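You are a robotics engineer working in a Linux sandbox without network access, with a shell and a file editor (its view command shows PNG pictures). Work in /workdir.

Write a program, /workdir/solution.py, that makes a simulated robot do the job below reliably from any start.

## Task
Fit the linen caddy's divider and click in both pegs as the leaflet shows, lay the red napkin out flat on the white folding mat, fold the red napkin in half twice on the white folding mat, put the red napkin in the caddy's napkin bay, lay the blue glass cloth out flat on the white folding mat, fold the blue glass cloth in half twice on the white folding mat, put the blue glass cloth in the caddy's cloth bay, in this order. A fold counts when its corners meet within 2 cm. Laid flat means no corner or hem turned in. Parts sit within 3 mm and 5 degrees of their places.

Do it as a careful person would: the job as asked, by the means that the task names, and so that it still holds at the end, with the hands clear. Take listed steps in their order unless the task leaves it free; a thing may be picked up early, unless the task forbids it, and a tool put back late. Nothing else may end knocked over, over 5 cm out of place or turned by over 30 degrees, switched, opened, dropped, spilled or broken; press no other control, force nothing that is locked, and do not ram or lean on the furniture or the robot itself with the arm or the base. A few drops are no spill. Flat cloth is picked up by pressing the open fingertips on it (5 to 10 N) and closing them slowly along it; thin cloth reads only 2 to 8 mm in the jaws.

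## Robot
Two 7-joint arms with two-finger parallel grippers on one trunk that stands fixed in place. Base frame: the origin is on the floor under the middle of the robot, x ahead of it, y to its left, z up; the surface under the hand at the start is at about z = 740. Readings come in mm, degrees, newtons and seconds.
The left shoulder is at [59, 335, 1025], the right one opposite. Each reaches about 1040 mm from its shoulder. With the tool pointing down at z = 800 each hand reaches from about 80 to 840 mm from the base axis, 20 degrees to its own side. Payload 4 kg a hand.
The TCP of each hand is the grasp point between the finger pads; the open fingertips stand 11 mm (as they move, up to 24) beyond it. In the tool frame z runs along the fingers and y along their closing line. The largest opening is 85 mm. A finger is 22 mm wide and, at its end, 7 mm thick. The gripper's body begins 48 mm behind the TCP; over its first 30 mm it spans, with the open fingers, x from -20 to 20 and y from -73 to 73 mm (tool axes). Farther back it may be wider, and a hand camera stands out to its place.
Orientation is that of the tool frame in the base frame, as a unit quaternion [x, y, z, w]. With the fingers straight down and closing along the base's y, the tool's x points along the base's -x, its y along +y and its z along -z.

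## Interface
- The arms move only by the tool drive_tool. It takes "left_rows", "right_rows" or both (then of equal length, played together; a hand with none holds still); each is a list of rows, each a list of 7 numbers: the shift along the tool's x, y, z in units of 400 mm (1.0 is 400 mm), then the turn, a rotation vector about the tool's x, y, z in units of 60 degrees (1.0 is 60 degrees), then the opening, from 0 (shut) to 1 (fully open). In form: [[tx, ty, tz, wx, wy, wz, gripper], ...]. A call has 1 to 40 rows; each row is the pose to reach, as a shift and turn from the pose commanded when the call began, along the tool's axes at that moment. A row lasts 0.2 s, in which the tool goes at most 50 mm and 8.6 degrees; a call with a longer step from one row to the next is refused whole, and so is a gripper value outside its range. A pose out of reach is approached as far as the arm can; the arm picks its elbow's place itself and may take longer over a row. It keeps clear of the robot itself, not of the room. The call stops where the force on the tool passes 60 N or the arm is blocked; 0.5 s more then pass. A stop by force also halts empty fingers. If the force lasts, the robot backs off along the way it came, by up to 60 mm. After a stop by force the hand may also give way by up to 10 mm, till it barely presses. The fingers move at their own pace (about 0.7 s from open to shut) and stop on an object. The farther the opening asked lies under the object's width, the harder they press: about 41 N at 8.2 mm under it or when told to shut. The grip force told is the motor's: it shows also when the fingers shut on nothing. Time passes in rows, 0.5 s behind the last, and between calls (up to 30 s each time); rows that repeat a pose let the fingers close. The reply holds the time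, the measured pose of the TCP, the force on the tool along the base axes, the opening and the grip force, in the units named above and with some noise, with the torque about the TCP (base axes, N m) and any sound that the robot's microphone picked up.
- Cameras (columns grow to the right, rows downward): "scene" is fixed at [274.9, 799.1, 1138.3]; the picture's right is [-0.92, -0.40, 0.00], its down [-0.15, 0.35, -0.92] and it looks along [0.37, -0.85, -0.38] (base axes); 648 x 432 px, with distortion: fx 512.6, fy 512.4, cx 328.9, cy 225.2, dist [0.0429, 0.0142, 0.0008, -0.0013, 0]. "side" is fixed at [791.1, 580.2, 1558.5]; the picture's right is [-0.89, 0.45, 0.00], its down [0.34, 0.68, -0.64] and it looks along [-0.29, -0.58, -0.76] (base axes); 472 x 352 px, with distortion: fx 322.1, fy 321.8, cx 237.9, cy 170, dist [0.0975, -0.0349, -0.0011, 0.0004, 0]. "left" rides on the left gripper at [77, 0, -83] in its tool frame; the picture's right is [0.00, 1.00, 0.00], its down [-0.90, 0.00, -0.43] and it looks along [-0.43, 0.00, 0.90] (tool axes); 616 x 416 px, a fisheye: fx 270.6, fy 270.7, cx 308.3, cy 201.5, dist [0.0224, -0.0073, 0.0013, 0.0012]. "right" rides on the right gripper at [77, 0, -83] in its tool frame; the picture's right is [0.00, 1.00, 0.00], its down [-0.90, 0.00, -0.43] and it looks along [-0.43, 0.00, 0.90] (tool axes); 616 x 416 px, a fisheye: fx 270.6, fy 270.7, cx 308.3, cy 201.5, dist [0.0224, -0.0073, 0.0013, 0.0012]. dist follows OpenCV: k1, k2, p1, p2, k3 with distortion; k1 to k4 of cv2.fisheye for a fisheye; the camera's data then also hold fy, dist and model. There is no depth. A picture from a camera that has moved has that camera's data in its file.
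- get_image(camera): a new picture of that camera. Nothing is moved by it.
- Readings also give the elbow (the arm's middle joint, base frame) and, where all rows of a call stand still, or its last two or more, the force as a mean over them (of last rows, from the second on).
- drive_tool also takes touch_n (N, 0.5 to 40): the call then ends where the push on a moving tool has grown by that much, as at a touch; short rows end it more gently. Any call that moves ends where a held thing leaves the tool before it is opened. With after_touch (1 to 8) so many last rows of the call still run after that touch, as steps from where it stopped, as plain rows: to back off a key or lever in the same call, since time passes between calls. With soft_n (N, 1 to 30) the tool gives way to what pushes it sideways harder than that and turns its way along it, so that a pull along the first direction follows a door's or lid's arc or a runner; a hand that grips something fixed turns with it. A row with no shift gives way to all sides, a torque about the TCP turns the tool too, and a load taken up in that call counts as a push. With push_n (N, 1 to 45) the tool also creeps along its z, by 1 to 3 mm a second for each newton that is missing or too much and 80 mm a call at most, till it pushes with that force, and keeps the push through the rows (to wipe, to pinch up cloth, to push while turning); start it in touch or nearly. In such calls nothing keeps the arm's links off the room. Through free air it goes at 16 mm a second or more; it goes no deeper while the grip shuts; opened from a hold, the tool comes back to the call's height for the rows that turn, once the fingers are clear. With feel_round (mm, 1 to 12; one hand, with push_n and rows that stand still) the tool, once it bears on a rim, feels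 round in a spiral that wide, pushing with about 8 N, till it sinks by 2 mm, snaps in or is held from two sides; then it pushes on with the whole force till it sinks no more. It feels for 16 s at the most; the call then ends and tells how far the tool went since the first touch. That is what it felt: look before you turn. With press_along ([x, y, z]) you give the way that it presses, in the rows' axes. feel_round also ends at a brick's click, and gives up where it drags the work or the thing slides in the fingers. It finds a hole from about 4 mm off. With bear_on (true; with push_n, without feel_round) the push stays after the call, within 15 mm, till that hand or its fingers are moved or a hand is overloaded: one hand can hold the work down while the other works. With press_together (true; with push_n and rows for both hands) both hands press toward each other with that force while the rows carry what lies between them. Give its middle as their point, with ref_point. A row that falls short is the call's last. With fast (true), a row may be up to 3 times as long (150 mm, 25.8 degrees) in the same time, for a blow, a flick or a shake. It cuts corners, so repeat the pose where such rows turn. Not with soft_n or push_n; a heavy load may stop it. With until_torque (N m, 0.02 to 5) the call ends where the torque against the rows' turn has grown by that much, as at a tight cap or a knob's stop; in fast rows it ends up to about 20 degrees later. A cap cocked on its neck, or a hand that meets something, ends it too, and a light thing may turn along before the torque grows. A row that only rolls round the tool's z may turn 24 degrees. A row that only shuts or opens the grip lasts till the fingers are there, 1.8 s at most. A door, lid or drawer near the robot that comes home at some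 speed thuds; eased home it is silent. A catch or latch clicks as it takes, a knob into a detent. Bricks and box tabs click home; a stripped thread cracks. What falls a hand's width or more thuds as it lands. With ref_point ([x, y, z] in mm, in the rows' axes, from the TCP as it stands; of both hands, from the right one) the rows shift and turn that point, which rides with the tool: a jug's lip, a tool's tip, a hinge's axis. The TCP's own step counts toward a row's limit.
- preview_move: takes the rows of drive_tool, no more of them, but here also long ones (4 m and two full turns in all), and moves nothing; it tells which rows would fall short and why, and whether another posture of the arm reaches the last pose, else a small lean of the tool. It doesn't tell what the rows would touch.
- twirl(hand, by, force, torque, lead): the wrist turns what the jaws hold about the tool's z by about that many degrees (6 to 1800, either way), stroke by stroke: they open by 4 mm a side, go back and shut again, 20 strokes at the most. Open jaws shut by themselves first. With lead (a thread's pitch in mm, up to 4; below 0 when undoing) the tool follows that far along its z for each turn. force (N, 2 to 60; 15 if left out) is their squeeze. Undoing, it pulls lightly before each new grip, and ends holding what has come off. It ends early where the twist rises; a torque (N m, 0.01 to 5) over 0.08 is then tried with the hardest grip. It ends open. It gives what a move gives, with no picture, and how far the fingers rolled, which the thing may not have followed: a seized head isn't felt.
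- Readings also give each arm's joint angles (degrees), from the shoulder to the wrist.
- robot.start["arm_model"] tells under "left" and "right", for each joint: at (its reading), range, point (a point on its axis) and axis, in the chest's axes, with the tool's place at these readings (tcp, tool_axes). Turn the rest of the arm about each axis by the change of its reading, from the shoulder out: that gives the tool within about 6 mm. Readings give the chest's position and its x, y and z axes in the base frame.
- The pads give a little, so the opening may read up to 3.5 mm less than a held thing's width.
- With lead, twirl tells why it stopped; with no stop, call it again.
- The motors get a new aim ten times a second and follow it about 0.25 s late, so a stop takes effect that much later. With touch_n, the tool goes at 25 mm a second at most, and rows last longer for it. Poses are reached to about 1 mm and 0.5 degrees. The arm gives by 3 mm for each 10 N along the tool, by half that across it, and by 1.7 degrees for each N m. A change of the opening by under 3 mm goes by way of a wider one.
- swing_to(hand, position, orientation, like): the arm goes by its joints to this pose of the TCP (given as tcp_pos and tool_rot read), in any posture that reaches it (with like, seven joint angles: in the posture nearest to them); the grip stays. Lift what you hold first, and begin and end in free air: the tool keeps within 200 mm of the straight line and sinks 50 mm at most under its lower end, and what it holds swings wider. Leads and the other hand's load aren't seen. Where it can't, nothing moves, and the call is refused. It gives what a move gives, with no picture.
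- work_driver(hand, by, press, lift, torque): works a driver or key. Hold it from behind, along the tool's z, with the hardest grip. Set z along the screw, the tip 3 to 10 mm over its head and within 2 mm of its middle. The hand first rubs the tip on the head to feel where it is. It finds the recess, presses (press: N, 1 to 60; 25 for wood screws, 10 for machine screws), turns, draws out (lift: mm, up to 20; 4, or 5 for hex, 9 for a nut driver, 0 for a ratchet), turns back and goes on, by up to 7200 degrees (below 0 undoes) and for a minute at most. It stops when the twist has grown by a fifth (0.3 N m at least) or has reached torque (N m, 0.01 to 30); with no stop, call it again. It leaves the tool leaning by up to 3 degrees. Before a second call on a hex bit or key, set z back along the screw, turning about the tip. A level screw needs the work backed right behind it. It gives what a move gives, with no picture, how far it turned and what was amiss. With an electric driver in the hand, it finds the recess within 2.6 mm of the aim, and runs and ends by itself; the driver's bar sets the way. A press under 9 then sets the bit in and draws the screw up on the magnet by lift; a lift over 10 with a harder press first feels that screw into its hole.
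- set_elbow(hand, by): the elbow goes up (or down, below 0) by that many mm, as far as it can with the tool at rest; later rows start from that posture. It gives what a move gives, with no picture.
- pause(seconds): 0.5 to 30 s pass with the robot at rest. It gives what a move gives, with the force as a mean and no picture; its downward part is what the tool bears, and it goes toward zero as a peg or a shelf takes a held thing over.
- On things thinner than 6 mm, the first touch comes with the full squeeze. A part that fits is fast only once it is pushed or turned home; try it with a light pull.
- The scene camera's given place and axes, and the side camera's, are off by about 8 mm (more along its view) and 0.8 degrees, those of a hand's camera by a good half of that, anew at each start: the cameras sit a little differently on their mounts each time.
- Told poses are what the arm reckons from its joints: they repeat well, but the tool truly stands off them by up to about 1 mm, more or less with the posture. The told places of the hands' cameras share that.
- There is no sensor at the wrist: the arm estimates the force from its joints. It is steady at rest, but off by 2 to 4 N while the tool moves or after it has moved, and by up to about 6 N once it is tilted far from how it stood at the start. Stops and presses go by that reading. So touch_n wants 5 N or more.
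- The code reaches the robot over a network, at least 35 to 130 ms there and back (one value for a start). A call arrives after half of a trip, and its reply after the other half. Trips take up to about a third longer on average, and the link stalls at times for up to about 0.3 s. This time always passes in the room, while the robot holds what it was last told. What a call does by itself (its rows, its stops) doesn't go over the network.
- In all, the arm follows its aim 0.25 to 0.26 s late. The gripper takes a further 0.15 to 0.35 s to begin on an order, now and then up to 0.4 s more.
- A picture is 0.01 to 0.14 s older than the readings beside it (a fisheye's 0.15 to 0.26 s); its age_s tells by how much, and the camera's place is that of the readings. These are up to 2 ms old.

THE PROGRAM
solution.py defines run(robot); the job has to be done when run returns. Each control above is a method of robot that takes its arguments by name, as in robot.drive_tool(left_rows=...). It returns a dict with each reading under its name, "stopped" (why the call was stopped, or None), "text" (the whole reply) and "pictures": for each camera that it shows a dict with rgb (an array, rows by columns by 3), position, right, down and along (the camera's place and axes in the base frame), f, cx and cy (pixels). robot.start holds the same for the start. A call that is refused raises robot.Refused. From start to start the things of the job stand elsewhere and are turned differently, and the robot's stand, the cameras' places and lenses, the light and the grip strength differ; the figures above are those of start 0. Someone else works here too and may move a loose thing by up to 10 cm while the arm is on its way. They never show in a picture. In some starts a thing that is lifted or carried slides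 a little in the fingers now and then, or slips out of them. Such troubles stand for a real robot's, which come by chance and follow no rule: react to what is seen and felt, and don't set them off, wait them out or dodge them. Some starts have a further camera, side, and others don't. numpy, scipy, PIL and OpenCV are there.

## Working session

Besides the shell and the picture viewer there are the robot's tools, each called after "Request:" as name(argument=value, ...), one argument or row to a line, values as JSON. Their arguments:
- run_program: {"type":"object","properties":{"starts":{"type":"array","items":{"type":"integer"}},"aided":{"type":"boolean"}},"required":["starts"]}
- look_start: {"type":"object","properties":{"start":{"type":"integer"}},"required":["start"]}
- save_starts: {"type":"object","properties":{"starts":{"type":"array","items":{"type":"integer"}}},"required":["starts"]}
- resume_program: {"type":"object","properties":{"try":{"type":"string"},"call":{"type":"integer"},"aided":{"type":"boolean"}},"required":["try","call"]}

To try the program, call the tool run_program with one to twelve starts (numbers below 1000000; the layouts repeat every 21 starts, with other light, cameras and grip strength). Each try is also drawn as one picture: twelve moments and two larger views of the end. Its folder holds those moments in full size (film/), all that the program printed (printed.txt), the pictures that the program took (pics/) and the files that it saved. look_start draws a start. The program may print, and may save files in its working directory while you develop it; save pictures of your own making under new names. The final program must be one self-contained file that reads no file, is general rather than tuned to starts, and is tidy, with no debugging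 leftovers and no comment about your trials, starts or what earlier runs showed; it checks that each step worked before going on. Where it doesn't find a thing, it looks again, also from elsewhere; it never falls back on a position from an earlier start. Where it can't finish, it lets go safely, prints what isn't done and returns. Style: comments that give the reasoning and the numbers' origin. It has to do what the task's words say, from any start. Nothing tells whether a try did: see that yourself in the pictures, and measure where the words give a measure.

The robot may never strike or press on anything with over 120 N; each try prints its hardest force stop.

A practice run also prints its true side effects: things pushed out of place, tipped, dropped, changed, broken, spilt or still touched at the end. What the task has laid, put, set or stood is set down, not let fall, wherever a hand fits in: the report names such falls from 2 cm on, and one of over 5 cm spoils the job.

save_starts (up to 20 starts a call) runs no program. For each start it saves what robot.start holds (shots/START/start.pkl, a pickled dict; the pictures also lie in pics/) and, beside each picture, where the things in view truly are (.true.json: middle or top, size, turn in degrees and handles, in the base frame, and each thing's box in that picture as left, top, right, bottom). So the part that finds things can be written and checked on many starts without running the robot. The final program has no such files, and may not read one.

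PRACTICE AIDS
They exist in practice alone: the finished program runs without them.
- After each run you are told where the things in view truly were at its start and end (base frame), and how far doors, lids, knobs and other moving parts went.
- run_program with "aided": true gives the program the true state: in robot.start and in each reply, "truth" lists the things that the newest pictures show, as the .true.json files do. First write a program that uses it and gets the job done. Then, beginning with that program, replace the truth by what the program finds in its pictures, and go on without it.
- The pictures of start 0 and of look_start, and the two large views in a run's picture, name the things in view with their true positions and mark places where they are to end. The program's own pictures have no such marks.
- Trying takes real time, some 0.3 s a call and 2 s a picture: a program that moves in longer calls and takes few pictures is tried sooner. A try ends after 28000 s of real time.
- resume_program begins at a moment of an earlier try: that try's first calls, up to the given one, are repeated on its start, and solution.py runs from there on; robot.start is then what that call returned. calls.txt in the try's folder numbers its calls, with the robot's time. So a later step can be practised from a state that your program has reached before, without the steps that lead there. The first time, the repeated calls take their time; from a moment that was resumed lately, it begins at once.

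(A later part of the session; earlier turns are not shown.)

```bash
cd /workdir; cat src/20_motion.py
```

```text
# ---------------------------------------------------------------- arms

TIP = 23.5  # the fingertips' distance beyond the TCP at openings up to 40 mm
CAMERA = np.array([77.0, 0.0, -83.0])  # a hand camera's place in its tool frame


def finger_reach(opening):
    """The same at any opening: each finger swings on a 57 mm link, which leaves 11 mm when wide open."""
    return TIP - 56.7 + np.sqrt(57 ** 2 - (opening / 2 - 6) ** 2)


class Setback(Exception):
    """A step went wrong; the hands let go, and it is tried again from a new look."""


class Unreached(Setback):
    """An arm can't go the way that was asked."""


def clearance(place, axes, opening, obstacles):
    """The least distance from the hand to obstacles, given as (one end, other end, radius, top)."""
    gap = opening / 2
    sections = [(11, gap, TIP), (11, gap + 7, TIP), (11, gap + 8, 10), (12, gap + 9, 2), (12, gap + 10, -5), (16, gap + 18, -12),
                (18, gap + 22, -20), (19, gap + 27, -33), (20, gap + 32, -48), (20, 0, -48), (38, 45, -78), (38, 0, -78)]
    points = np.array([(a * x, b * y, z) for x, y, z in sections for a in (-1, 1) for b in (-1, 1)]
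                      + [CAMERA + (x, y, z) for x in (-14, 14) for y in (-20, 20) for z in (-14, 14)])
    points = points @ np.swapaxes(axes, -1, -2) + place[..., None, :]
    least = np.full(place.shape[:-1], np.inf)
    for one, other, radius, top in obstacles:
        line, offsets = (other - one)[:2], (points - one)[..., :2]
        share = np.clip(offsets @ line / (line @ line + 1e-9), 0, 1)
        beside = length(offsets - share[..., None] * line) - radius
        least = np.minimum(least, np.maximum(beside, points[..., 2] - top).min(-1))
    return least


class ArmModel:
    """The joint chain of robot.start['arm_model'], used to judge reach and to name postures."""

    def __init__(self, model, chest, chest_axes):
        axes = np.array(chest_axes, float).T
        self.points = np.array(model['point']) @ axes.T + chest
        self.axes = unit(np.array(model['axis']) @ axes.T)
        self.rest = np.array(model['at'], float)
        self.limits = np.array(model['range'], float)
        self.tcp = axes @ model['tcp'] + chest
        self.tool = axes @ np.array(model['tool_axes']).T
        self.shoulder = at(self.points[0], self.points[1][2])
        self.upper = np.linalg.norm(self.points[3] - self.points[1])
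        self.fore = np.linalg.norm(self.points[5] - self.points[3])
        self.hand = np.linalg.norm(self.tcp - self.points[5])

    def forward(self, angles):
        """Tool place, tool axes and Jacobian (mm and radians) at these joint angles."""
        rot, shift, points, axes = np.eye(3), np.zeros(3), [], []
        steps = Rotation.from_rotvec(self.axes * np.radians(angles - self.rest)[:, None]).as_matrix()
        for point, axis, step in zip(self.points, self.axes, steps):
            points.append(rot @ point + shift)
            axes.append(rot @ axis)
            shift = shift + rot @ (point - step @ point)
            rot = rot @ step
        tcp = rot @ self.tcp + shift
        return tcp, rot @ self.tool, np.r_[np.cross(axes, tcp - np.array(points)).T, np.array(axes).T]

    def posture(self, place, axes):
        """Elbow-up joint angles for a pose: the posture with the most room to every joint limit."""
        way = bearing(place - self.hand * axes[:, 2] - self.shoulder)
        angles = np.array([way * self.axes[0][2], 40.0, 0.0, 80.0, 0.0, 50.0, 0.0])
        weight = np.array([1, 1, 1, 300, 300, 300.0])
        for _ in range(60):
            tcp, rot, jacobian = self.forward(angles)
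            miss = np.r_[place - tcp, Rotation.from_matrix(axes @ rot.T).as_rotvec()] * weight
            if np.linalg.norm(miss) < 0.5:
                break
            jacobian = jacobian * weight[:, None]
            jacobian[:, 2] = 0  # the upper arm doesn't roll, which keeps the elbow on top
            step = np.degrees(jacobian.T @ np.linalg.solve(jacobian @ jacobian.T + 400 * np.eye(6), miss))
            angles = np.clip(angles + step * min(1, 25 / np.abs(step).max()), *self.limits.T)
        return angles

    def elbow(self, wrist):
        """Where the elbow is when it stays on top."""
        span, line = length(wrist - self.shoulder)[..., None], unit(wrist - self.shoulder)
        along = np.clip((self.upper ** 2 - self.fore ** 2 + span ** 2) / (2 * span), -self.upper, self.upper)
        return self.shoulder + along * line + np.sqrt(self.upper ** 2 - along ** 2) * unit(UP - line[..., 2:] * line)

    def wrist(self, place, axes):
        """The wrist's place and the angles of its three joints, the first of them without its sign."""
        wrist = place - self.hand * axes[..., 2]
        forearm = wrist - self.elbow(wrist)
        hinge = np.cross(axes[..., 2], forearm)
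        return (wrist, angle(hinge, np.cross(wrist - self.shoulder, UP)), angle(forearm, axes[..., 2]),
                np.degrees(np.arctan2((hinge * axes[..., 0]).sum(-1), (hinge * axes[..., 1]).sum(-1))))

    def slack(self, place, axes):
        """How comfortably poses are reached, in mm (a degree counts as 3 mm); below 0 they aren't."""
        wrist, twist, bend, roll = self.wrist(place, axes)
        span, trunk = length(wrist - self.shoulder), np.hypot(wrist[..., 0], np.maximum(wrist[..., 2] - self.shoulder[2], 0))
        ahead = ((self.elbow(wrist) - self.shoulder) * unit((wrist - self.shoulder) * [1, 1, 0])).sum(-1)
        # The elbow's limit of 145 degrees leaves a span of 245 mm, an upright upper arm and a straight
        # wrist are singular, and the two roll joints end at 175 degrees.
        return np.minimum.reduce([self.upper + self.fore - 10 - span, span - 265, trunk - 200, ahead - 50, 3 * (112 - bend),
                                  3 * (bend - 20), 3 * (160 - np.abs(roll)), 3 * (120 - twist)])

    def balls(self, place, axes):
        """The arm at a pose as balls (x, y, z, radius): fingers, knuckles, camera, hand and links."""
        hand = np.array([(0, 20, 10, 14), (0, -20, 10, 14), (0, 32, -35, 22), (0, -32, -35, 22), (*CAMERA, 25)]
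                        + [(0, 0, -z, 45) for z in range(100, 311, 70)], float)
        hand[:, :3] = hand[:, :3] @ axes.T + place
        elbow = self.elbow(hand[-1, :3])
        links = np.r_[np.linspace(hand[-1, :3], elbow, 6), np.linspace(elbow, self.shoulder, 7)]
        return np.r_[hand, np.insert(links, 3, 48, axis=1)]

    def outward(self, place):
        return unit(at(np.asarray(place) - self.shoulder, 0))

    def unwound(self, yaw, place):
        """A yaw as the last joint has to reach it: its dead zone is with the camera toward the shoulder."""
        way = bearing(self.outward(place))
        return way + wrap(yaw - way)

    def eased(self, points, axes, ahead=0.0):
        """These axes, leaned as little as it takes to bring the spot `ahead` of the TCP to all of the points."""
        leans = np.arange(-48, 49, 4.0)
        turned = turn(np.cross(self.outward(points[-1]), UP), leans) @ axes
        slack = np.min([self.slack(point - ahead * turned[..., 2], turned) for point in points], 0)
        return turned[np.argmax(np.minimum(slack, 5) - 0.2 * np.abs(leans))]

    def easy(self, point, yaw, ahead=0.0, liked=0.0):
        """The pose nearest to upright that brings the spot `ahead` of the TCP to a point with room to spare."""
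        def pose(lean):
            axes = leaning(yaw, lean * self.outward(point))
            return point - ahead * axes[:, 2], axes
        return pose(max(np.arange(-45, 66, 3.0), key=lambda a: min(self.slack(*pose(a)), 25) - 0.1 * abs(a - liked)))


class Robot:
    """The robot's controls in terms of poses in the base frame; openings are in mm."""

    FULL = 85.0

    def __init__(self, robot):
        self.api = robot
        self.state = dict(robot.start)
        chest = np.array(self.state['chest position'], float)
        self.arm = {h: ArmModel(self.state['arm_model'][h], chest, self.state['chest axes']) for h in HANDS}
        self.asked = {h: min(self.FULL, self.opening(h)) for h in HANDS}
        self.empty = {h: 0.0 for h in HANDS}  # what the jaws read when shut on nothing

    def place(self, hand):
        return np.array(self.state[hand + '_tcp_pos'], float)

    def axes(self, hand):
        return Rotation.from_quat(self.state[hand + '_tool_rot']).as_matrix()

    def opening(self, hand):
        return float(self.state[hand + '_opening'])

    def force(self, hand):
        return np.array(self.state[hand + '_contact_force'], float)

    def tips(self, hand):
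        return self.place(hand) + TIP * self.axes(hand)[:, 2]

    def holding(self, hand, least=0.45):
        """Cloth that is about to slide out adds 0.7 mm to what empty jaws read, a whole layer 1.5 mm."""
        return self.asked[hand] == 0 and self.opening(hand) > self.empty[hand] + least

    def gap(self, left, right):
        """The room between the two arms at these poses."""
        a, b = self.arm['left'].balls(*left[:2]), self.arm['right'].balls(*right[:2])
        return (length(a[:, None, :3] - b[:, :3]) - a[:, 3:] - b[:, 3]).min()

    def note(self, reply):
        self.state.update(reply)
        return reply

    def pause(self, seconds):
        return self.note(self.api.pause(seconds=seconds))

    def raise_elbows(self, hands):
        """Turns of the tool swing the elbow out, and then the wrist runs into its limits. True if one had to rise."""
        sunk = {h: self.arm[h].elbow(self.place(h) - self.arm[h].hand * self.axes(h)[:, 2])[2] - self.state[h + '_elbow'][2] for h in hands}
        for hand in hands:
            if sunk[hand] > 20:
                t0 = self.state['time_s']  #DEV
                self.note(self.api.set_elbow(hand=hand, by=float(sunk[hand])))
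                print('   elbow', hand, round(sunk[hand]), 'dt %.1f' % (self.state['time_s'] - t0), np.round(self.state[hand + '_joint angles']).astype(int).tolist())  #DEV
        return max(sunk.values()) > 20

    def picture(self, camera):
        return self.note(self.api.get_image(camera=camera))['pictures'][camera]

    def rows(self, paths):
        """drive_tool's rows for lists of (place, axes, opening), for one hand or both together."""
        rows = {}
        for hand, path in paths.items():
            place, axes = self.place(hand), self.axes(hand)
            rows[hand + '_rows'] = [[*(axes.T @ (p - place) / 400).tolist(),
                                     *(np.degrees(Rotation.from_matrix(axes.T @ r).as_rotvec()) / 60).tolist(),
                                     float(np.clip((width or 0) / self.FULL, 0, 1))] for p, r, width in path]
        return rows

    def reaches(self, paths):
        """Whether the robot itself finds that these poses can be passed in turn."""
        reply = self.api.preview_move(**self.rows(paths))
        if 'every row is in reach' not in reply['text']: print('  PREVIEW', reply['text'][:260].replace('\n', ' | '))  #DEV
        return 'every row is in reach' in reply['text']

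    def drive(self, paths, **options):
        reply = self.note(self.api.drive_tool(**self.rows(paths), **options))
        self.asked.update({hand: path[-1][2] for hand, path in paths.items()})
        reply['short'] = any('out of reach' in key for key in reply)
        if reply['short']: print('SHORT', [(k, v) for k, v in reply.items() if 'out of reach' in k], {h[0]: np.round(reply[h + '_joint angles']).astype(int).tolist() for h in paths})  #DEV
        return reply

    @staticmethod
    def between(start, goal, count, arm=None):
        """Rows from one pose to the next. The yaw goes the short way, or as the last joint of `arm` allows."""
        (yaw0, lean0), (yaw1, lean1) = yaw_and_lean(start[1]), yaw_and_lean(goal[1])
        if arm is None or abs(wrap(yaw1 - yaw0)) < 30:
            yaw1 = yaw0 + wrap(yaw1 - yaw0)
        else:
            yaw0, yaw1 = arm.unwound(yaw0, start[0]), arm.unwound(yaw1, goal[0])
        return [(start[0] + (goal[0] - start[0]) * s, leaning(yaw0 + (yaw1 - yaw0) * s, lean0 + (lean1 - lean0) * s),
                 goal[2]) for s in np.arange(1, count + 1) / count]

    @staticmethod
    def longest_row(start, rows, step):
        """The longest of these rows as a share of what a row may be (8.6 degrees, less a margin)."""
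        return max(max(np.linalg.norm(b[0] - a[0]) / step, np.degrees(Rotation.from_matrix(a[1].T @ b[1]).magnitude()) / 8.2)
                   for a, b in zip([start] + rows, rows))

    def go(self, ways, step=45.0, rest=0, **options):
        """Move through waypoints (place, axes, opening) on straight lines; None keeps a value.

        Two hands pass their waypoints together. `rest` rows stand still at the end."""
        now = {h: self.pose(h) for h in ways}
        legs = []
        for leg in zip(*ways.values()):
            now = {h: tuple(old if new is None else new for old, new in zip(now[h], point))
                   for h, point in zip(ways, leg)}
            legs.append(now)
        raised = False
        while True:
            now = first = {h: self.pose(h) for h in ways}
            rows = []
            for index, goals in enumerate(legs):
                count = 1
                while True:
                    part = {h: self.between(now[h], goals[h], count) for h in ways}
                    excess = max(self.longest_row(now[h], part[h], step) for h in ways)
                    if excess <= 1:
                        break
                    count = int(np.ceil(count * excess))
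                rows += [(index, {h: part[h][k] for h in ways}) for k in range(count)]
                now = goals
            rows += rows[-1:] * rest
            # A call has 40 rows at most, and a turn vector is unique only below 180 degrees.
            count = next((k for k, (_, row) in enumerate(rows[:40]) if any(
                Rotation.from_matrix(first[h][1].T @ row[h][1]).magnitude() > np.radians(170) for h in ways)), 40)
            held = [h for h in HANDS if self.holding(h)]
            reply = self.drive({h: [row[h] for _, row in rows[:count]] for h in ways}, **options)
            if 'left the tool' in (reply['stopped'] or ''):
                # Cloth that only brushed the fingers ends a call too, so it is the jaws that tell.
                self.pause(0.7)
                if any(self.asked[h] == 0 and not self.holding(h) for h in held):
                    raise Setback('it slid from the fingers')
                print('  (left the tool, going on)')  #DEV
            elif reply['stopped'] and 'touch_n' not in options:
                raise Setback(reply['stopped'])
            elif reply['short'] and any(length(self.place(h) - legs[-1][h][0]) > 6 for h in ways):
                if raised or not self.raise_elbows(ways):
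                    raise Unreached('a pose is out of reach')
                raised = True
            elif count >= len(rows) or reply['stopped'] or reply['short']:
                return reply
            reached = min(range(len(rows[:count])), key=lambda k: sum(
                length(rows[k][1][h][0] - self.place(h)) + 100 * np.linalg.norm(rows[k][1][h][1] - self.axes(h)) for h in ways))
            legs = legs[rows[min(reached + 1, len(rows) - 1)][0]:]

    def move(self, hand, place=None, axes=None, opening=None, **options):
        place = None if place is None else np.asarray(place, float)
        return self.go({hand: [(place, axes, opening)]}, **options)

    def pose(self, hand):
        return self.place(hand), self.axes(hand), self.asked[hand]

    def route(self, hand, goal, level):
        """Waypoints up to a level, across and down to a goal, leaned as little as the arm's reach demands."""
        arm, start = self.arm[hand], self.pose(hand)
        goal = tuple(old if new is None else new for old, new in zip(start, goal))
        first, last = ((at(place, max(place[2], level)), axes, opening) for place, axes, opening in (start, goal))
        return [(place, arm.eased([place], axes), opening)
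                for place, axes, opening in [first] + self.between(first, last, 5, arm)] + [goal]

    def travel(self, goals, rest=0, level=880.0):
        """Take hands to poses (place, axes, opening) over the top of everything on the table."""
        routes = {h: self.route(h, goal, level) for h, goal in goals.items()}
        orders = [[tuple(routes)]] + [[HANDS[:1], HANDS[1:]], [HANDS[1:], HANDS[:1]]] * (len(routes) == 2)

        def room(order):
            now, least = {h: self.pose(h) for h in HANDS}, 35
            for hands, k in itertools.product(order, range(7)):
                now.update({h: routes[h][k] for h in hands})
                least = min(least, self.gap(now['left'], now['right']))
            return least

        try:
            if any(self.wound(h) for h in routes):
                raise Unreached('an arm is wound up')
            for hands in max(orders, key=room):
                self.go({h: routes[h] for h in hands}, rest=rest)
            return
        except Setback as trouble:
            print('travel:', trouble)  #DEV
            if not isinstance(trouble, Unreached):
                raise
        # The straight way leads past a joint's end or the other arm, so each arm goes by its joints.
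        for hand, route in routes.items():
            if self.place(hand)[2] < level:
                self.drive({hand: [(self.place(hand) + rise * UP, *self.pose(hand)[1:]) for rise in (40, 80, 120)]})
        for hand, route in routes.items():
            if not self.swing(hand, at(route[-2][0], max(route[-2][0][2], level + 60)), route[-2][1]):
                raise Setback('the %s arm finds no way' % hand)
        self.go({h: route[-1:] for h, route in routes.items()}, rest=rest)

    def wound(self, hand):
        """Whether the shoulder or the wrist has flipped over, which leaves their joints little room."""
        return np.abs(self.state[hand + '_joint angles'])[[0, 2, 4]].max() > 125

    def parked(self, hand):
        """A pose out to the hand's own side, clear of everything that the other arm does."""
        side = 1 if hand == 'left' else -1
        return np.array([470.0, side * 530, 960]), tool(side * 20, 10), None

    def viewing(self, hand, target, height, yaws=None, back=0.0):
        """A pose whose camera looks at a target from `height`, from as little behind it as the arm allows."""
        arm = self.arm[hand]
        way = bearing(arm.outward(target))
        options = []
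        for yaw in way + np.arange(-90, 91, 30) if yaws is None else yaws:
            for behind in back + np.arange(0, 1.1 * height, 20):
                # At a lean of 17 degrees, straight down lies in the middle of the picture's free part.
                axes = tool(yaw, 17 + np.degrees(np.arctan2(behind, height)))
                place = target + height * UP - behind * heading(yaw) - axes @ CAMERA
                options.append((min(arm.slack(place, axes), 20) - 0.05 * behind - 0.02 * abs(wrap(yaw - way)), place, axes))
        return (*max(options, key=lambda option: option[0])[1:], self.FULL)

    def push(self, hand, force, **options):
        """Push straight down from where the hand is."""
        return self.drive({hand: [self.pose(hand)] * 3}, push_n=force,
                          press_along=(self.axes(hand).T @ -UP).tolist(), **options)

    def swing(self, hand, place, axes):
        """Go by the joints into the elbow-up posture; False if the robot finds no way."""
        try:
            self.note(self.api.swing_to(hand=hand, position=[float(v) for v in place],
                                        orientation=Rotation.from_matrix(axes).as_quat().tolist(),
                                        like=self.arm[hand].posture(np.asarray(place, float), axes).tolist()))
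        except self.api.Refused as e:
            print('swing refused', e)  #DEV
            return False
        return True
```

```bash
cd /workdir; cat src/30_eyes.py src/40_find.py
```

```text
# ---------------------------------------------------------------- pictures

TABLE = 740.0  # height of the work surface, as the robot's description gives it


def camera_axes(cam):
    return np.array([cam['right'], cam['down'], cam['along']], float).T


def remounted(cam, error):
    """A picture's camera after a shift (mm) and a turn (degrees) in its own axes."""
    axes = camera_axes(cam)
    turned = axes @ Rotation.from_rotvec(np.radians(error[3:])).as_matrix()
    return dict(cam, position=cam['position'] + axes @ error[:3],
                right=turned[:, 0], down=turned[:, 1], along=turned[:, 2])


def free_pixels(cam, place, axes, opening):
    """The pixels of a hand's picture that lie inside the lens circle and show no gripper."""
    rows, columns = np.indices(cam['rgb'].shape[:2])
    free = (np.hypot(columns - cam['cx'], rows - cam['cy']) < 1.08 * cam['f']).astype(np.uint8)
    # Cross-sections (half width, inner y, outer y, z) of a finger and of the body, 2 mm too large.
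    gap, tip = opening / 2, 26 - 13 * (opening / Robot.FULL) ** 3
    pad = [(13, gap - 2, gap + 10, tip), (14, gap - 2, gap + 12, tip - 40)]
    links = [(19, gap - 4, gap + 24, tip - 40), (20, 0, 48 + gap / 2, -62)]
    body = [(39, 0, 48, -62), (42, 0, 76, -85)]
    for side in (1, -1):
        for part in (pad, links, body):
            ends = np.array([[(x, side * y, z) for x in (-half, half) for y in np.linspace(inner, outer, 5)]
                             for half, inner, outer, z in part])
            points = np.concatenate([ends[0] + (ends[1] - ends[0]) * s for s in np.linspace(0, 1, 5)])
            cv2.fillConvexPoly(free, cv2.convexHull(project(cam, points @ axes.T + place).astype(np.int32)), 0)
    return free


class TopView:
    """A picture redrawn as seen from straight above, true to scale on the level z."""

    def __init__(self, cam, centre, half, z, scale=1.0):
        self.cam, self.scale, self.z = cam, scale, z
        self.origin = np.array(centre[:2], float) - half
        steps = np.arange(0, 2 * half, scale)
        self.grid = np.stack(np.meshgrid(self.origin[0] + steps, self.origin[1] + steps, [z], indexing='ij'), -1)[:, :, 0]
        pixels = project(cam, self.grid).astype(np.float32)
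        self.rgb = cv2.remap(cam['rgb'], pixels, None, cv2.INTER_LINEAR)
        self.seen = cv2.remap(cam['free'], pixels, None, cv2.INTER_NEAREST) > 0

    def points(self, cells):
        """Base-frame points of cells given as OpenCV gives them (column, row)."""
        flat = self.origin + np.asarray(cells, float)[..., ::-1] * self.scale
        return np.concatenate([flat, np.full_like(flat[..., :1], self.z)], -1)

    def sample(self, values, points):
        cells = (np.asarray(points, float)[..., :2] - self.origin) / self.scale
        return ndimage.map_coordinates(values.astype(np.float32), np.moveaxis(cells, -1, 0), order=1, mode='nearest')


def mount_error(pictures, centre):
    """How a hand camera sits off its told place, from pictures of one scene out of several poses.

    The rays to a feature from two poses must meet."""
    sift, found = cv2.SIFT_create(contrastThreshold=0.012), []
    for cam in pictures:
        view = TopView(cam, centre, 450, TABLE + 10, 1.2)
        marks, looks = sift.detectAndCompute(cv2.cvtColor(view.rgb, cv2.COLOR_RGB2GRAY),
                                             ndimage.binary_erosion(view.seen, iterations=8).astype(np.uint8))
        if len(marks) > 1:
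            found.append((cam, view.points([mark.pt for mark in marks]), looks))
    pairs = []
    for (one, here, looks), (other, there, others) in itertools.combinations(found, 2):
        # Things on the table are under 60 mm high, so a true match is never far off in the top view.
        nearby = (np.linalg.norm(here[:, None] - there, axis=2) < 45).astype(np.uint8)
        matches = [m[0] for m in cv2.BFMatcher().knnMatch(looks, others, k=2, mask=nearby)
                   if len(m) == 2 and m[0].distance < min(0.75 * m[1].distance, 250)]
        if matches:
            pairs.append((one, project(one, here[[m.queryIdx for m in matches]]),
                          other, project(other, there[[m.trainIdx for m in matches]])))

    def misses(error):
        """By how many pixels each pair of rays fails to meet."""
        out = [np.zeros(0)]
        for one, here, other, there in pairs:
            one, other = remounted(one, error), remounted(other, error)
            a, b, base = rays(one, here), rays(other, there), unit(other['position'] - one['position'])
            out.append(one['f'] * np.cross(a, b) @ base / np.sqrt((np.cross(base, a) ** 2 + np.cross(base, b) ** 2).sum(1)))
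        return np.concatenate(out)

    usual = np.array([4, 4, 7, 0.4, 0.4, 0.4])  # the description's figures for a hand camera
    error = np.zeros(6)
    for limit in (10, 4, 2, 1.2):
        good = np.abs(misses(error)) < limit
        error = optimize.least_squares(lambda e: np.r_[misses(e)[good] / 0.4, e / usual], error, loss='soft_l1').x
    return error


def shaded(cam, tint):
    """Add maps that run from 0 to 1 for the colours of the job; they are NaN where nothing is seen.

    They rest on colour ratios, which shadows leave alone. Against the mat's white, log(r/g) and
    log(b/g) are about (0.17, -0.25) for wood, (0.8, 0) for the red things and (-0.4, 0.4) for the
    blue ones; the divider is neutral and half as bright as the mat."""
    rgb = cv2.GaussianBlur(cam['rgb'].astype(np.float32), (0, 0), 0.7) / tint + 6
    r, b = np.log(rgb[..., 0] / rgb[..., 1]), np.log(rgb[..., 2] / rgb[..., 1])
    light = rgb.max(2)
    neutral = np.clip(1.3 - np.hypot(r, b) / 0.2, 0, 1)
    sample = (cam['free'] > 0) & (neutral > 0.8) & (cam['rgb'].max(2) < 245)
    light /= max(np.percentile(light[sample], 80) if sample.any() else 0, np.median(light[cam['free'] > 0]))
    maps = {'red': (r + np.minimum(b, 0)) / 0.45, 'blue': np.minimum(2 * b, b - r) / 0.45, 'light': light / 2,
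            'white': np.minimum(neutral, (light - 0.3) / 0.25),
            'grey': np.minimum(neutral, np.minimum((0.75 - light) / 0.2, (light - 0.1) / 0.1))}
    return dict(cam, **{name: np.where(cam['free'] > 0, np.clip(values, 0, 1), np.nan).astype(np.float32)
                        for name, values in maps.items()})


def shown(cam, name, points):
    """One of the maps of shaded() at points of the base frame."""
    return ndimage.map_coordinates(cam[name], np.moveaxis(project(cam, points)[..., ::-1], -1, 0), order=1, cval=np.nan)


class Eyes:
    """The hand cameras, corrected for how they sit on their mounts and for their colour casts."""

    def __init__(self, bot):
        self.bot = bot
        self.error = {h: np.zeros(6) for h in HANDS}
        self.tint = {h: np.ones(3, np.float32) for h in HANDS}
        self.album = {h: [self.noted(h, bot.state['pictures'][h])] if h in bot.state['pictures'] else [] for h in HANDS}

    def noted(self, hand, cam):
        cam = {key: np.array(value) if isinstance(value, list) else value for key, value in cam.items()}
        return dict(cam, hand=hand, gripper=(self.bot.place(hand), self.bot.axes(hand), self.bot.opening(hand)))

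    def masked(self, cam):
        return dict(cam, free=free_pixels(remounted(cam, self.error[cam['hand']]), *cam['gripper']))

    def corrected(self, cam):
        return shaded(remounted(self.masked(cam), self.error[cam['hand']]), self.tint[cam['hand']])

    def learn_mount(self, hand, centre):
        self.error[hand] = mount_error([self.masked(cam) for cam in self.album[hand]], centre)
        print('mount', hand, self.error[hand].round(2))  #DEV

    def learn_tint(self, hand, mat):
        """The mat is white, so its colour in the pictures is the camera's cast."""
        points = mat + grid(np.arange(-120, 121, 12), np.arange(-120, 121, 12), 0)
        colours = []
        for cam in map(self.corrected, self.album[hand]):
            columns, rows = project(cam, points[shown(cam, 'white', points) > 0.3]).astype(int).T
            colours.append(cam['rgb'][rows, columns])
        colours = np.concatenate(colours)
        if len(colours) > 50:
            tint = np.median(colours / colours.mean(1, keepdims=True), 0)
            self.tint[hand] = tint.astype(np.float32)

    def look(self, hand, learn=None):
        """A new picture. With `learn` (the place looked at) it also serves to refine the mount."""
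        cam = self.noted(hand, self.bot.picture(hand))
        if learn is not None and len(self.album[hand]) < 8:
            self.album[hand].append(cam)
            self.learn_mount(hand, learn)
        return self.corrected(cam)

    def view(self, hand, target, height, yaws=None, back=0.0, learn=False):
        """Go where the target can be seen, and look. Two rows of rest outlast the picture's age."""
        self.bot.travel({hand: self.bot.viewing(hand, target, height, yaws, back)}, rest=2)
        return self.look(hand, target if learn else None)


# ---------------------------------------------------------------- finding rigid things
# A pose is (x, y, z, yaw, pitch, roll). All sizes were measured on the things themselves.

MAT_TOP = TABLE + 2
MAT_HALF = np.array([172.0, 175.0])
CADDY_FLOOR, CADDY_RIM = TABLE + 4, TABLE + 40
SOCKET_ALONG, SOCKET_ASIDE = 100.0, 110.7  # from the middle of the divider's slot
BAY_ALONG, BAY_HALF = 98.0, 92.0
HOLDER_TOP = TABLE + 14
DIVIDER_OUTLINE = [(-94, -25), (94, -25), (94, 11), (30, 25), (-30, 25), (-94, 11)]
PEG_CIRCLES = np.array([(14, 11), (9, 11), (-6, 9), (-14, 4)], float)  # height and radius: cap, body, stem
PEG_LYING = 82.0  # on the rims of its cap and body a peg lies 8 degrees off level


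def pose_axes(poses):
    return Rotation.from_euler('ZYX', np.asarray(poses)[..., 3:], degrees=True).as_matrix()


def slab(outline, thickness, spacing):
    """A flat shape in its x-z plane, as a function from eye points to its silhouette and outward ways."""
    corners = np.insert(np.array(outline, float), 1, 0, axis=1)
    edges = np.roll(corners, -1, 0) - corners
    counts = np.ceil(np.linalg.norm(edges, axis=1) / spacing).astype(int)
    points = np.concatenate([c + e * (np.arange(n)[:, None] + 0.5) / n for c, e, n in zip(corners, edges, counts)])
    along = np.repeat(unit(edges), counts, 0)
    normal = np.array([0.0, 1.0, 0.0])

    def silhouette(eyes):
        outward = unit(np.cross(along, eyes[:, None] - points)) * -np.sign(eyes[:, None, 1:2])
        return points + np.sign(outward[..., 1:2]) * normal * thickness / 2, outward
    return silhouette


def peg_silhouette(eyes):
    """Like a slab's function: the peg's outermost point for each of 20 ways across the line of sight."""
    side = unit(np.cross(eyes, UP + 1e-6))[:, None]
    angles = (np.arange(20)[:, None] + 0.5) * np.pi / 10
    outward = np.cos(angles) * side + np.sin(angles) * np.cross(unit(eyes)[:, None], side)
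    level = outward * [1, 1, 0]
    circle = PEG_CIRCLES[(np.stack([outward[..., 2], np.linalg.norm(level, axis=2)], -1) @ PEG_CIRCLES.T).argmax(2)]
    return circle[..., :1] * UP + circle[..., 1:] * unit(level), outward


MAT_SHAPE = slab(MAT_HALF * [(-1, -1), (1, -1), (1, 1), (-1, 1)], 0, 30)
DIVIDER_SHAPE = slab(DIVIDER_OUTLINE, 4, 12)


def contrast(shape, pictures, colour, poses, gap):
    """For each pose, how much more of a colour lies `gap` mm inside the silhouette than outside it."""
    poses = np.atleast_2d(poses)
    axes, steps = pose_axes(poses), []
    for cam in pictures:
        points, outward = shape(np.einsum('hij,hi->hj', axes, cam['position'] - poses[:, :3]))
        inner, outer = (shown(cam, colour, poses[:, None, :3] + (points + s * outward) @ axes.transpose(0, 2, 1))
                        for s in (-gap, gap))
        steps.append(inner - outer)
    steps = np.concatenate(steps, 1)
    # A silhouette that is mostly hidden or out of view must not pass as a good one.
    return np.nansum(steps, 1) / np.maximum(np.isfinite(steps).sum(1), 0.7 * steps.shape[1] / len(pictures) ** 0.5)


def fitted(shape, pictures, colour, seeds, spread, keep=1):
    """The pose of best contrast and that contrast, by an ever narrower random search from the best seeds."""
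    seeds, rng, fits = np.array(seeds, float), np.random.default_rng(0), []
    scores = np.concatenate([contrast(shape, pictures, colour, part, 6)
                             for part in np.array_split(seeds, len(seeds) // 4000 + 1)])
    for pose in seeds[np.argsort(-scores)[:keep]]:
        width = np.array(spread, float)
        for gap in np.geomspace(6, 1.5, 12):
            trials = pose + width * rng.standard_normal((160, 6))
            best = trials[np.argsort(-contrast(shape, pictures, colour, trials, gap))[:16]]
            pose, width = best.mean(0), 0.65 * best.std(0) + 0.35 * width
        fits.append((pose, contrast(shape, pictures, colour, pose, 2.5)[0]))
    return max(fits, key=lambda fit: fit[1])


def find_mat(pictures):
    seeds = grid(np.arange(300, 760, 10), np.arange(-350, 200, 10), MAT_TOP, np.arange(-24, 25, 6), 0, 90)
    pose, score = fitted(MAT_SHAPE, pictures, 'white', seeds, (6, 6, 0, 3, 0, 0), keep=3)
    print('mat', pose.round(1), round(score, 2))  #DEV
    return pose if score > 0.3 else None


def spots(cam, colour, centre, half, z, radius, hollow):
    """Places where a round patch of a colour (`hollow`: one with a dark hole) shows on a level, best first."""
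    places = TopView(cam, centre, half, z, 1.0).grid
    values, light = np.nan_to_num(shown(cam, colour, places)), np.nan_to_num(shown(cam, 'light', places))

    def ring(image, inner, outer):
        distance = np.hypot(*np.indices((51, 51)) - 25)
        weights = (np.clip(outer - distance + 0.5, 0, 1) - np.clip(inner - distance + 0.5, 0, 1) * (inner > 0)).astype(np.float32)
        return cv2.filter2D(image, -1, weights / weights.sum())
    if hollow:
        score = ring(values, radius + 2, radius + 5) ** 2 * (1 - ring(light, 0, radius) / (ring(light, radius, radius + 4) + 0.01))
    else:
        score = ring(values, 0, radius) - ring(values, radius + 8, radius + 14)
    found = []
    for row, column in np.argwhere((score == ndimage.maximum_filter(score, 21)) & (score > 0.2))[:200]:
        weights = np.clip(score - 0.8 * score[row, column], 0, None)[max(row - 5, 0):row + 6, max(column - 5, 0):column + 6]
        near = places[max(row - 5, 0):row + 6, max(column - 5, 0):column + 6]
        found.append((float(score[row, column]), np.tensordot(weights / weights.sum(), near, 2)))
    return sorted(found, key=lambda spot: -spot[0])[:12]


class Caddy:
    """The caddy's frame, from its red and blue socket. x runs from red to blue, y toward the sockets."""

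    def __init__(self, red, blue):
        self.x = unit(at(blue - red, 0))
        self.y = np.cross(UP, self.x)
        self.middle = at((red + blue) / 2 - SOCKET_ASIDE * self.y, CADDY_FLOOR)

    def socket(self, colour):
        return at(self.middle + SOCKET_ASIDE * self.y + self.x * SOCKET_ALONG * (1 if colour == 'blue' else -1), CADDY_RIM)

    def bay(self, colour):
        """Napkins go beside the red socket and cloths beside the blue one, as the floor's lettering says."""
        return self.middle + self.x * BAY_ALONG * (1 if colour == 'blue' else -1)

    def local(self, points):
        return (np.asarray(points) - self.middle) @ np.array([self.x, self.y, UP]).T

    def obstacles(self):
        corners = [self.middle + 194.5 * a * self.x + 97.5 * b * self.y for a, b in ((-1, -1), (1, -1), (1, 1), (-1, 1))]
        return [(corners[k - 1], corners[k], 2, CADDY_RIM) for k in range(4)] + [
            (self.middle - 94 * self.y, self.middle + 94 * self.y, 3, CADDY_FLOOR + 50)] + [
            (self.socket(colour), self.socket(colour), 15, CADDY_RIM + 20) for colour in ('red', 'blue')]


def find_caddy(pictures, centre, half, pegged=()):
    """The best red and blue pair at the sockets' spacing. Open sockets show a hole, pegged ones a cap."""
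    pairs = []
    for cam in pictures:
        found = [spots(cam, colour, centre, half, *((CADDY_RIM + 12, 11, False) if colour in pegged else (CADDY_RIM, 4.5, True)))
                 for colour in ('red', 'blue')]
        for (one, red), (other, blue) in itertools.product(*found):
            miss = abs(np.linalg.norm((blue - red)[:2]) - 2 * SOCKET_ALONG)
            if miss < (12 if pegged else 6):
                pairs.append((min(one, other) - miss / 50, red, blue))
    if not pairs:
        return None
    score, red, blue = max(pairs, key=lambda pair: pair[0])
    print('sockets', round(score, 2), red.round(1), blue.round(1), len(pairs))  #DEV
    return Caddy(red, blue)


def find_divider(pictures, centre, half):
    """The divider standing on its holder, somewhere around a point."""
    steps = np.arange(-half, half + 1, 7)
    seeds = grid(centre[0] + steps, centre[1] + steps, HOLDER_TOP + 25, np.arange(58, 123, 8), 0, 0)
    pose, score = fitted(DIVIDER_SHAPE, pictures, 'grey', seeds, (5, 5, 0, 4, 0, 0), keep=4)
    print('divider', pose.round(1), round(score, 2))  #DEV
    return pose if score > 0.3 else None


def fit_peg(pictures, colour, point, floor=MAT_TOP - 1):
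    """A peg near a point: on its stem, on its cap or on its side. Standing wins a near tie."""
    rise = 3.0 if len(pictures) > 1 else 0.0
    fits = [fitted(peg_silhouette, pictures, colour, grid(point[0] + np.arange(-12, 13, 4), point[1] + np.arange(-12, 13, 4),
                                                          floor + height, yaws, pitch, 0), (3, 3, rise, swing, 0, 0), keep)
            for height, pitch, yaws, swing, keep in ((14, 0, 0, 0, 1), (14, 180, 0, 0, 1),
                                                     (9.7, PEG_LYING, np.arange(0, 360, 30), 15, 3))]
    print('  peg', colour, [(f[0][:5].round().tolist(), round(f[1], 2)) for f in fits])  #DEV
    return max(fits, key=lambda fit: fit[1] + 0.03 * (fit[0][4] == 0))


def find_peg(pictures, colour, centre, half, caddy):
    """The loose peg of a colour. Print, sockets and cloth don't keep a peg's silhouette from all sides."""
    def crowded(place):
        around = place + np.array([radius * heading(a) for radius in (30, 40) for a in range(0, 360, 15)])
        return np.median([np.mean(shown(cam, colour, around) > 0.5) for cam in pictures
                          if shown(cam, colour, place[None])[0] > 0.5] or [1]) > 0.15

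    places = []
    for _, place in sorted((spot for cam in pictures for spot in spots(cam, colour, centre, half, TABLE + 17, 9, False)),
                           key=lambda spot: -spot[0]):
        if all(np.linalg.norm((place - other)[:2]) > 22 for other in places + [caddy.socket(colour)]) and not crowded(place):
            places.append(place)
    fits = [fit_peg(pictures, colour, place) for place in places[:4]]
    pose, score = max(fits, key=lambda fit: fit[1], default=(None, 0))
    return pose if score > 0.45 else None
```

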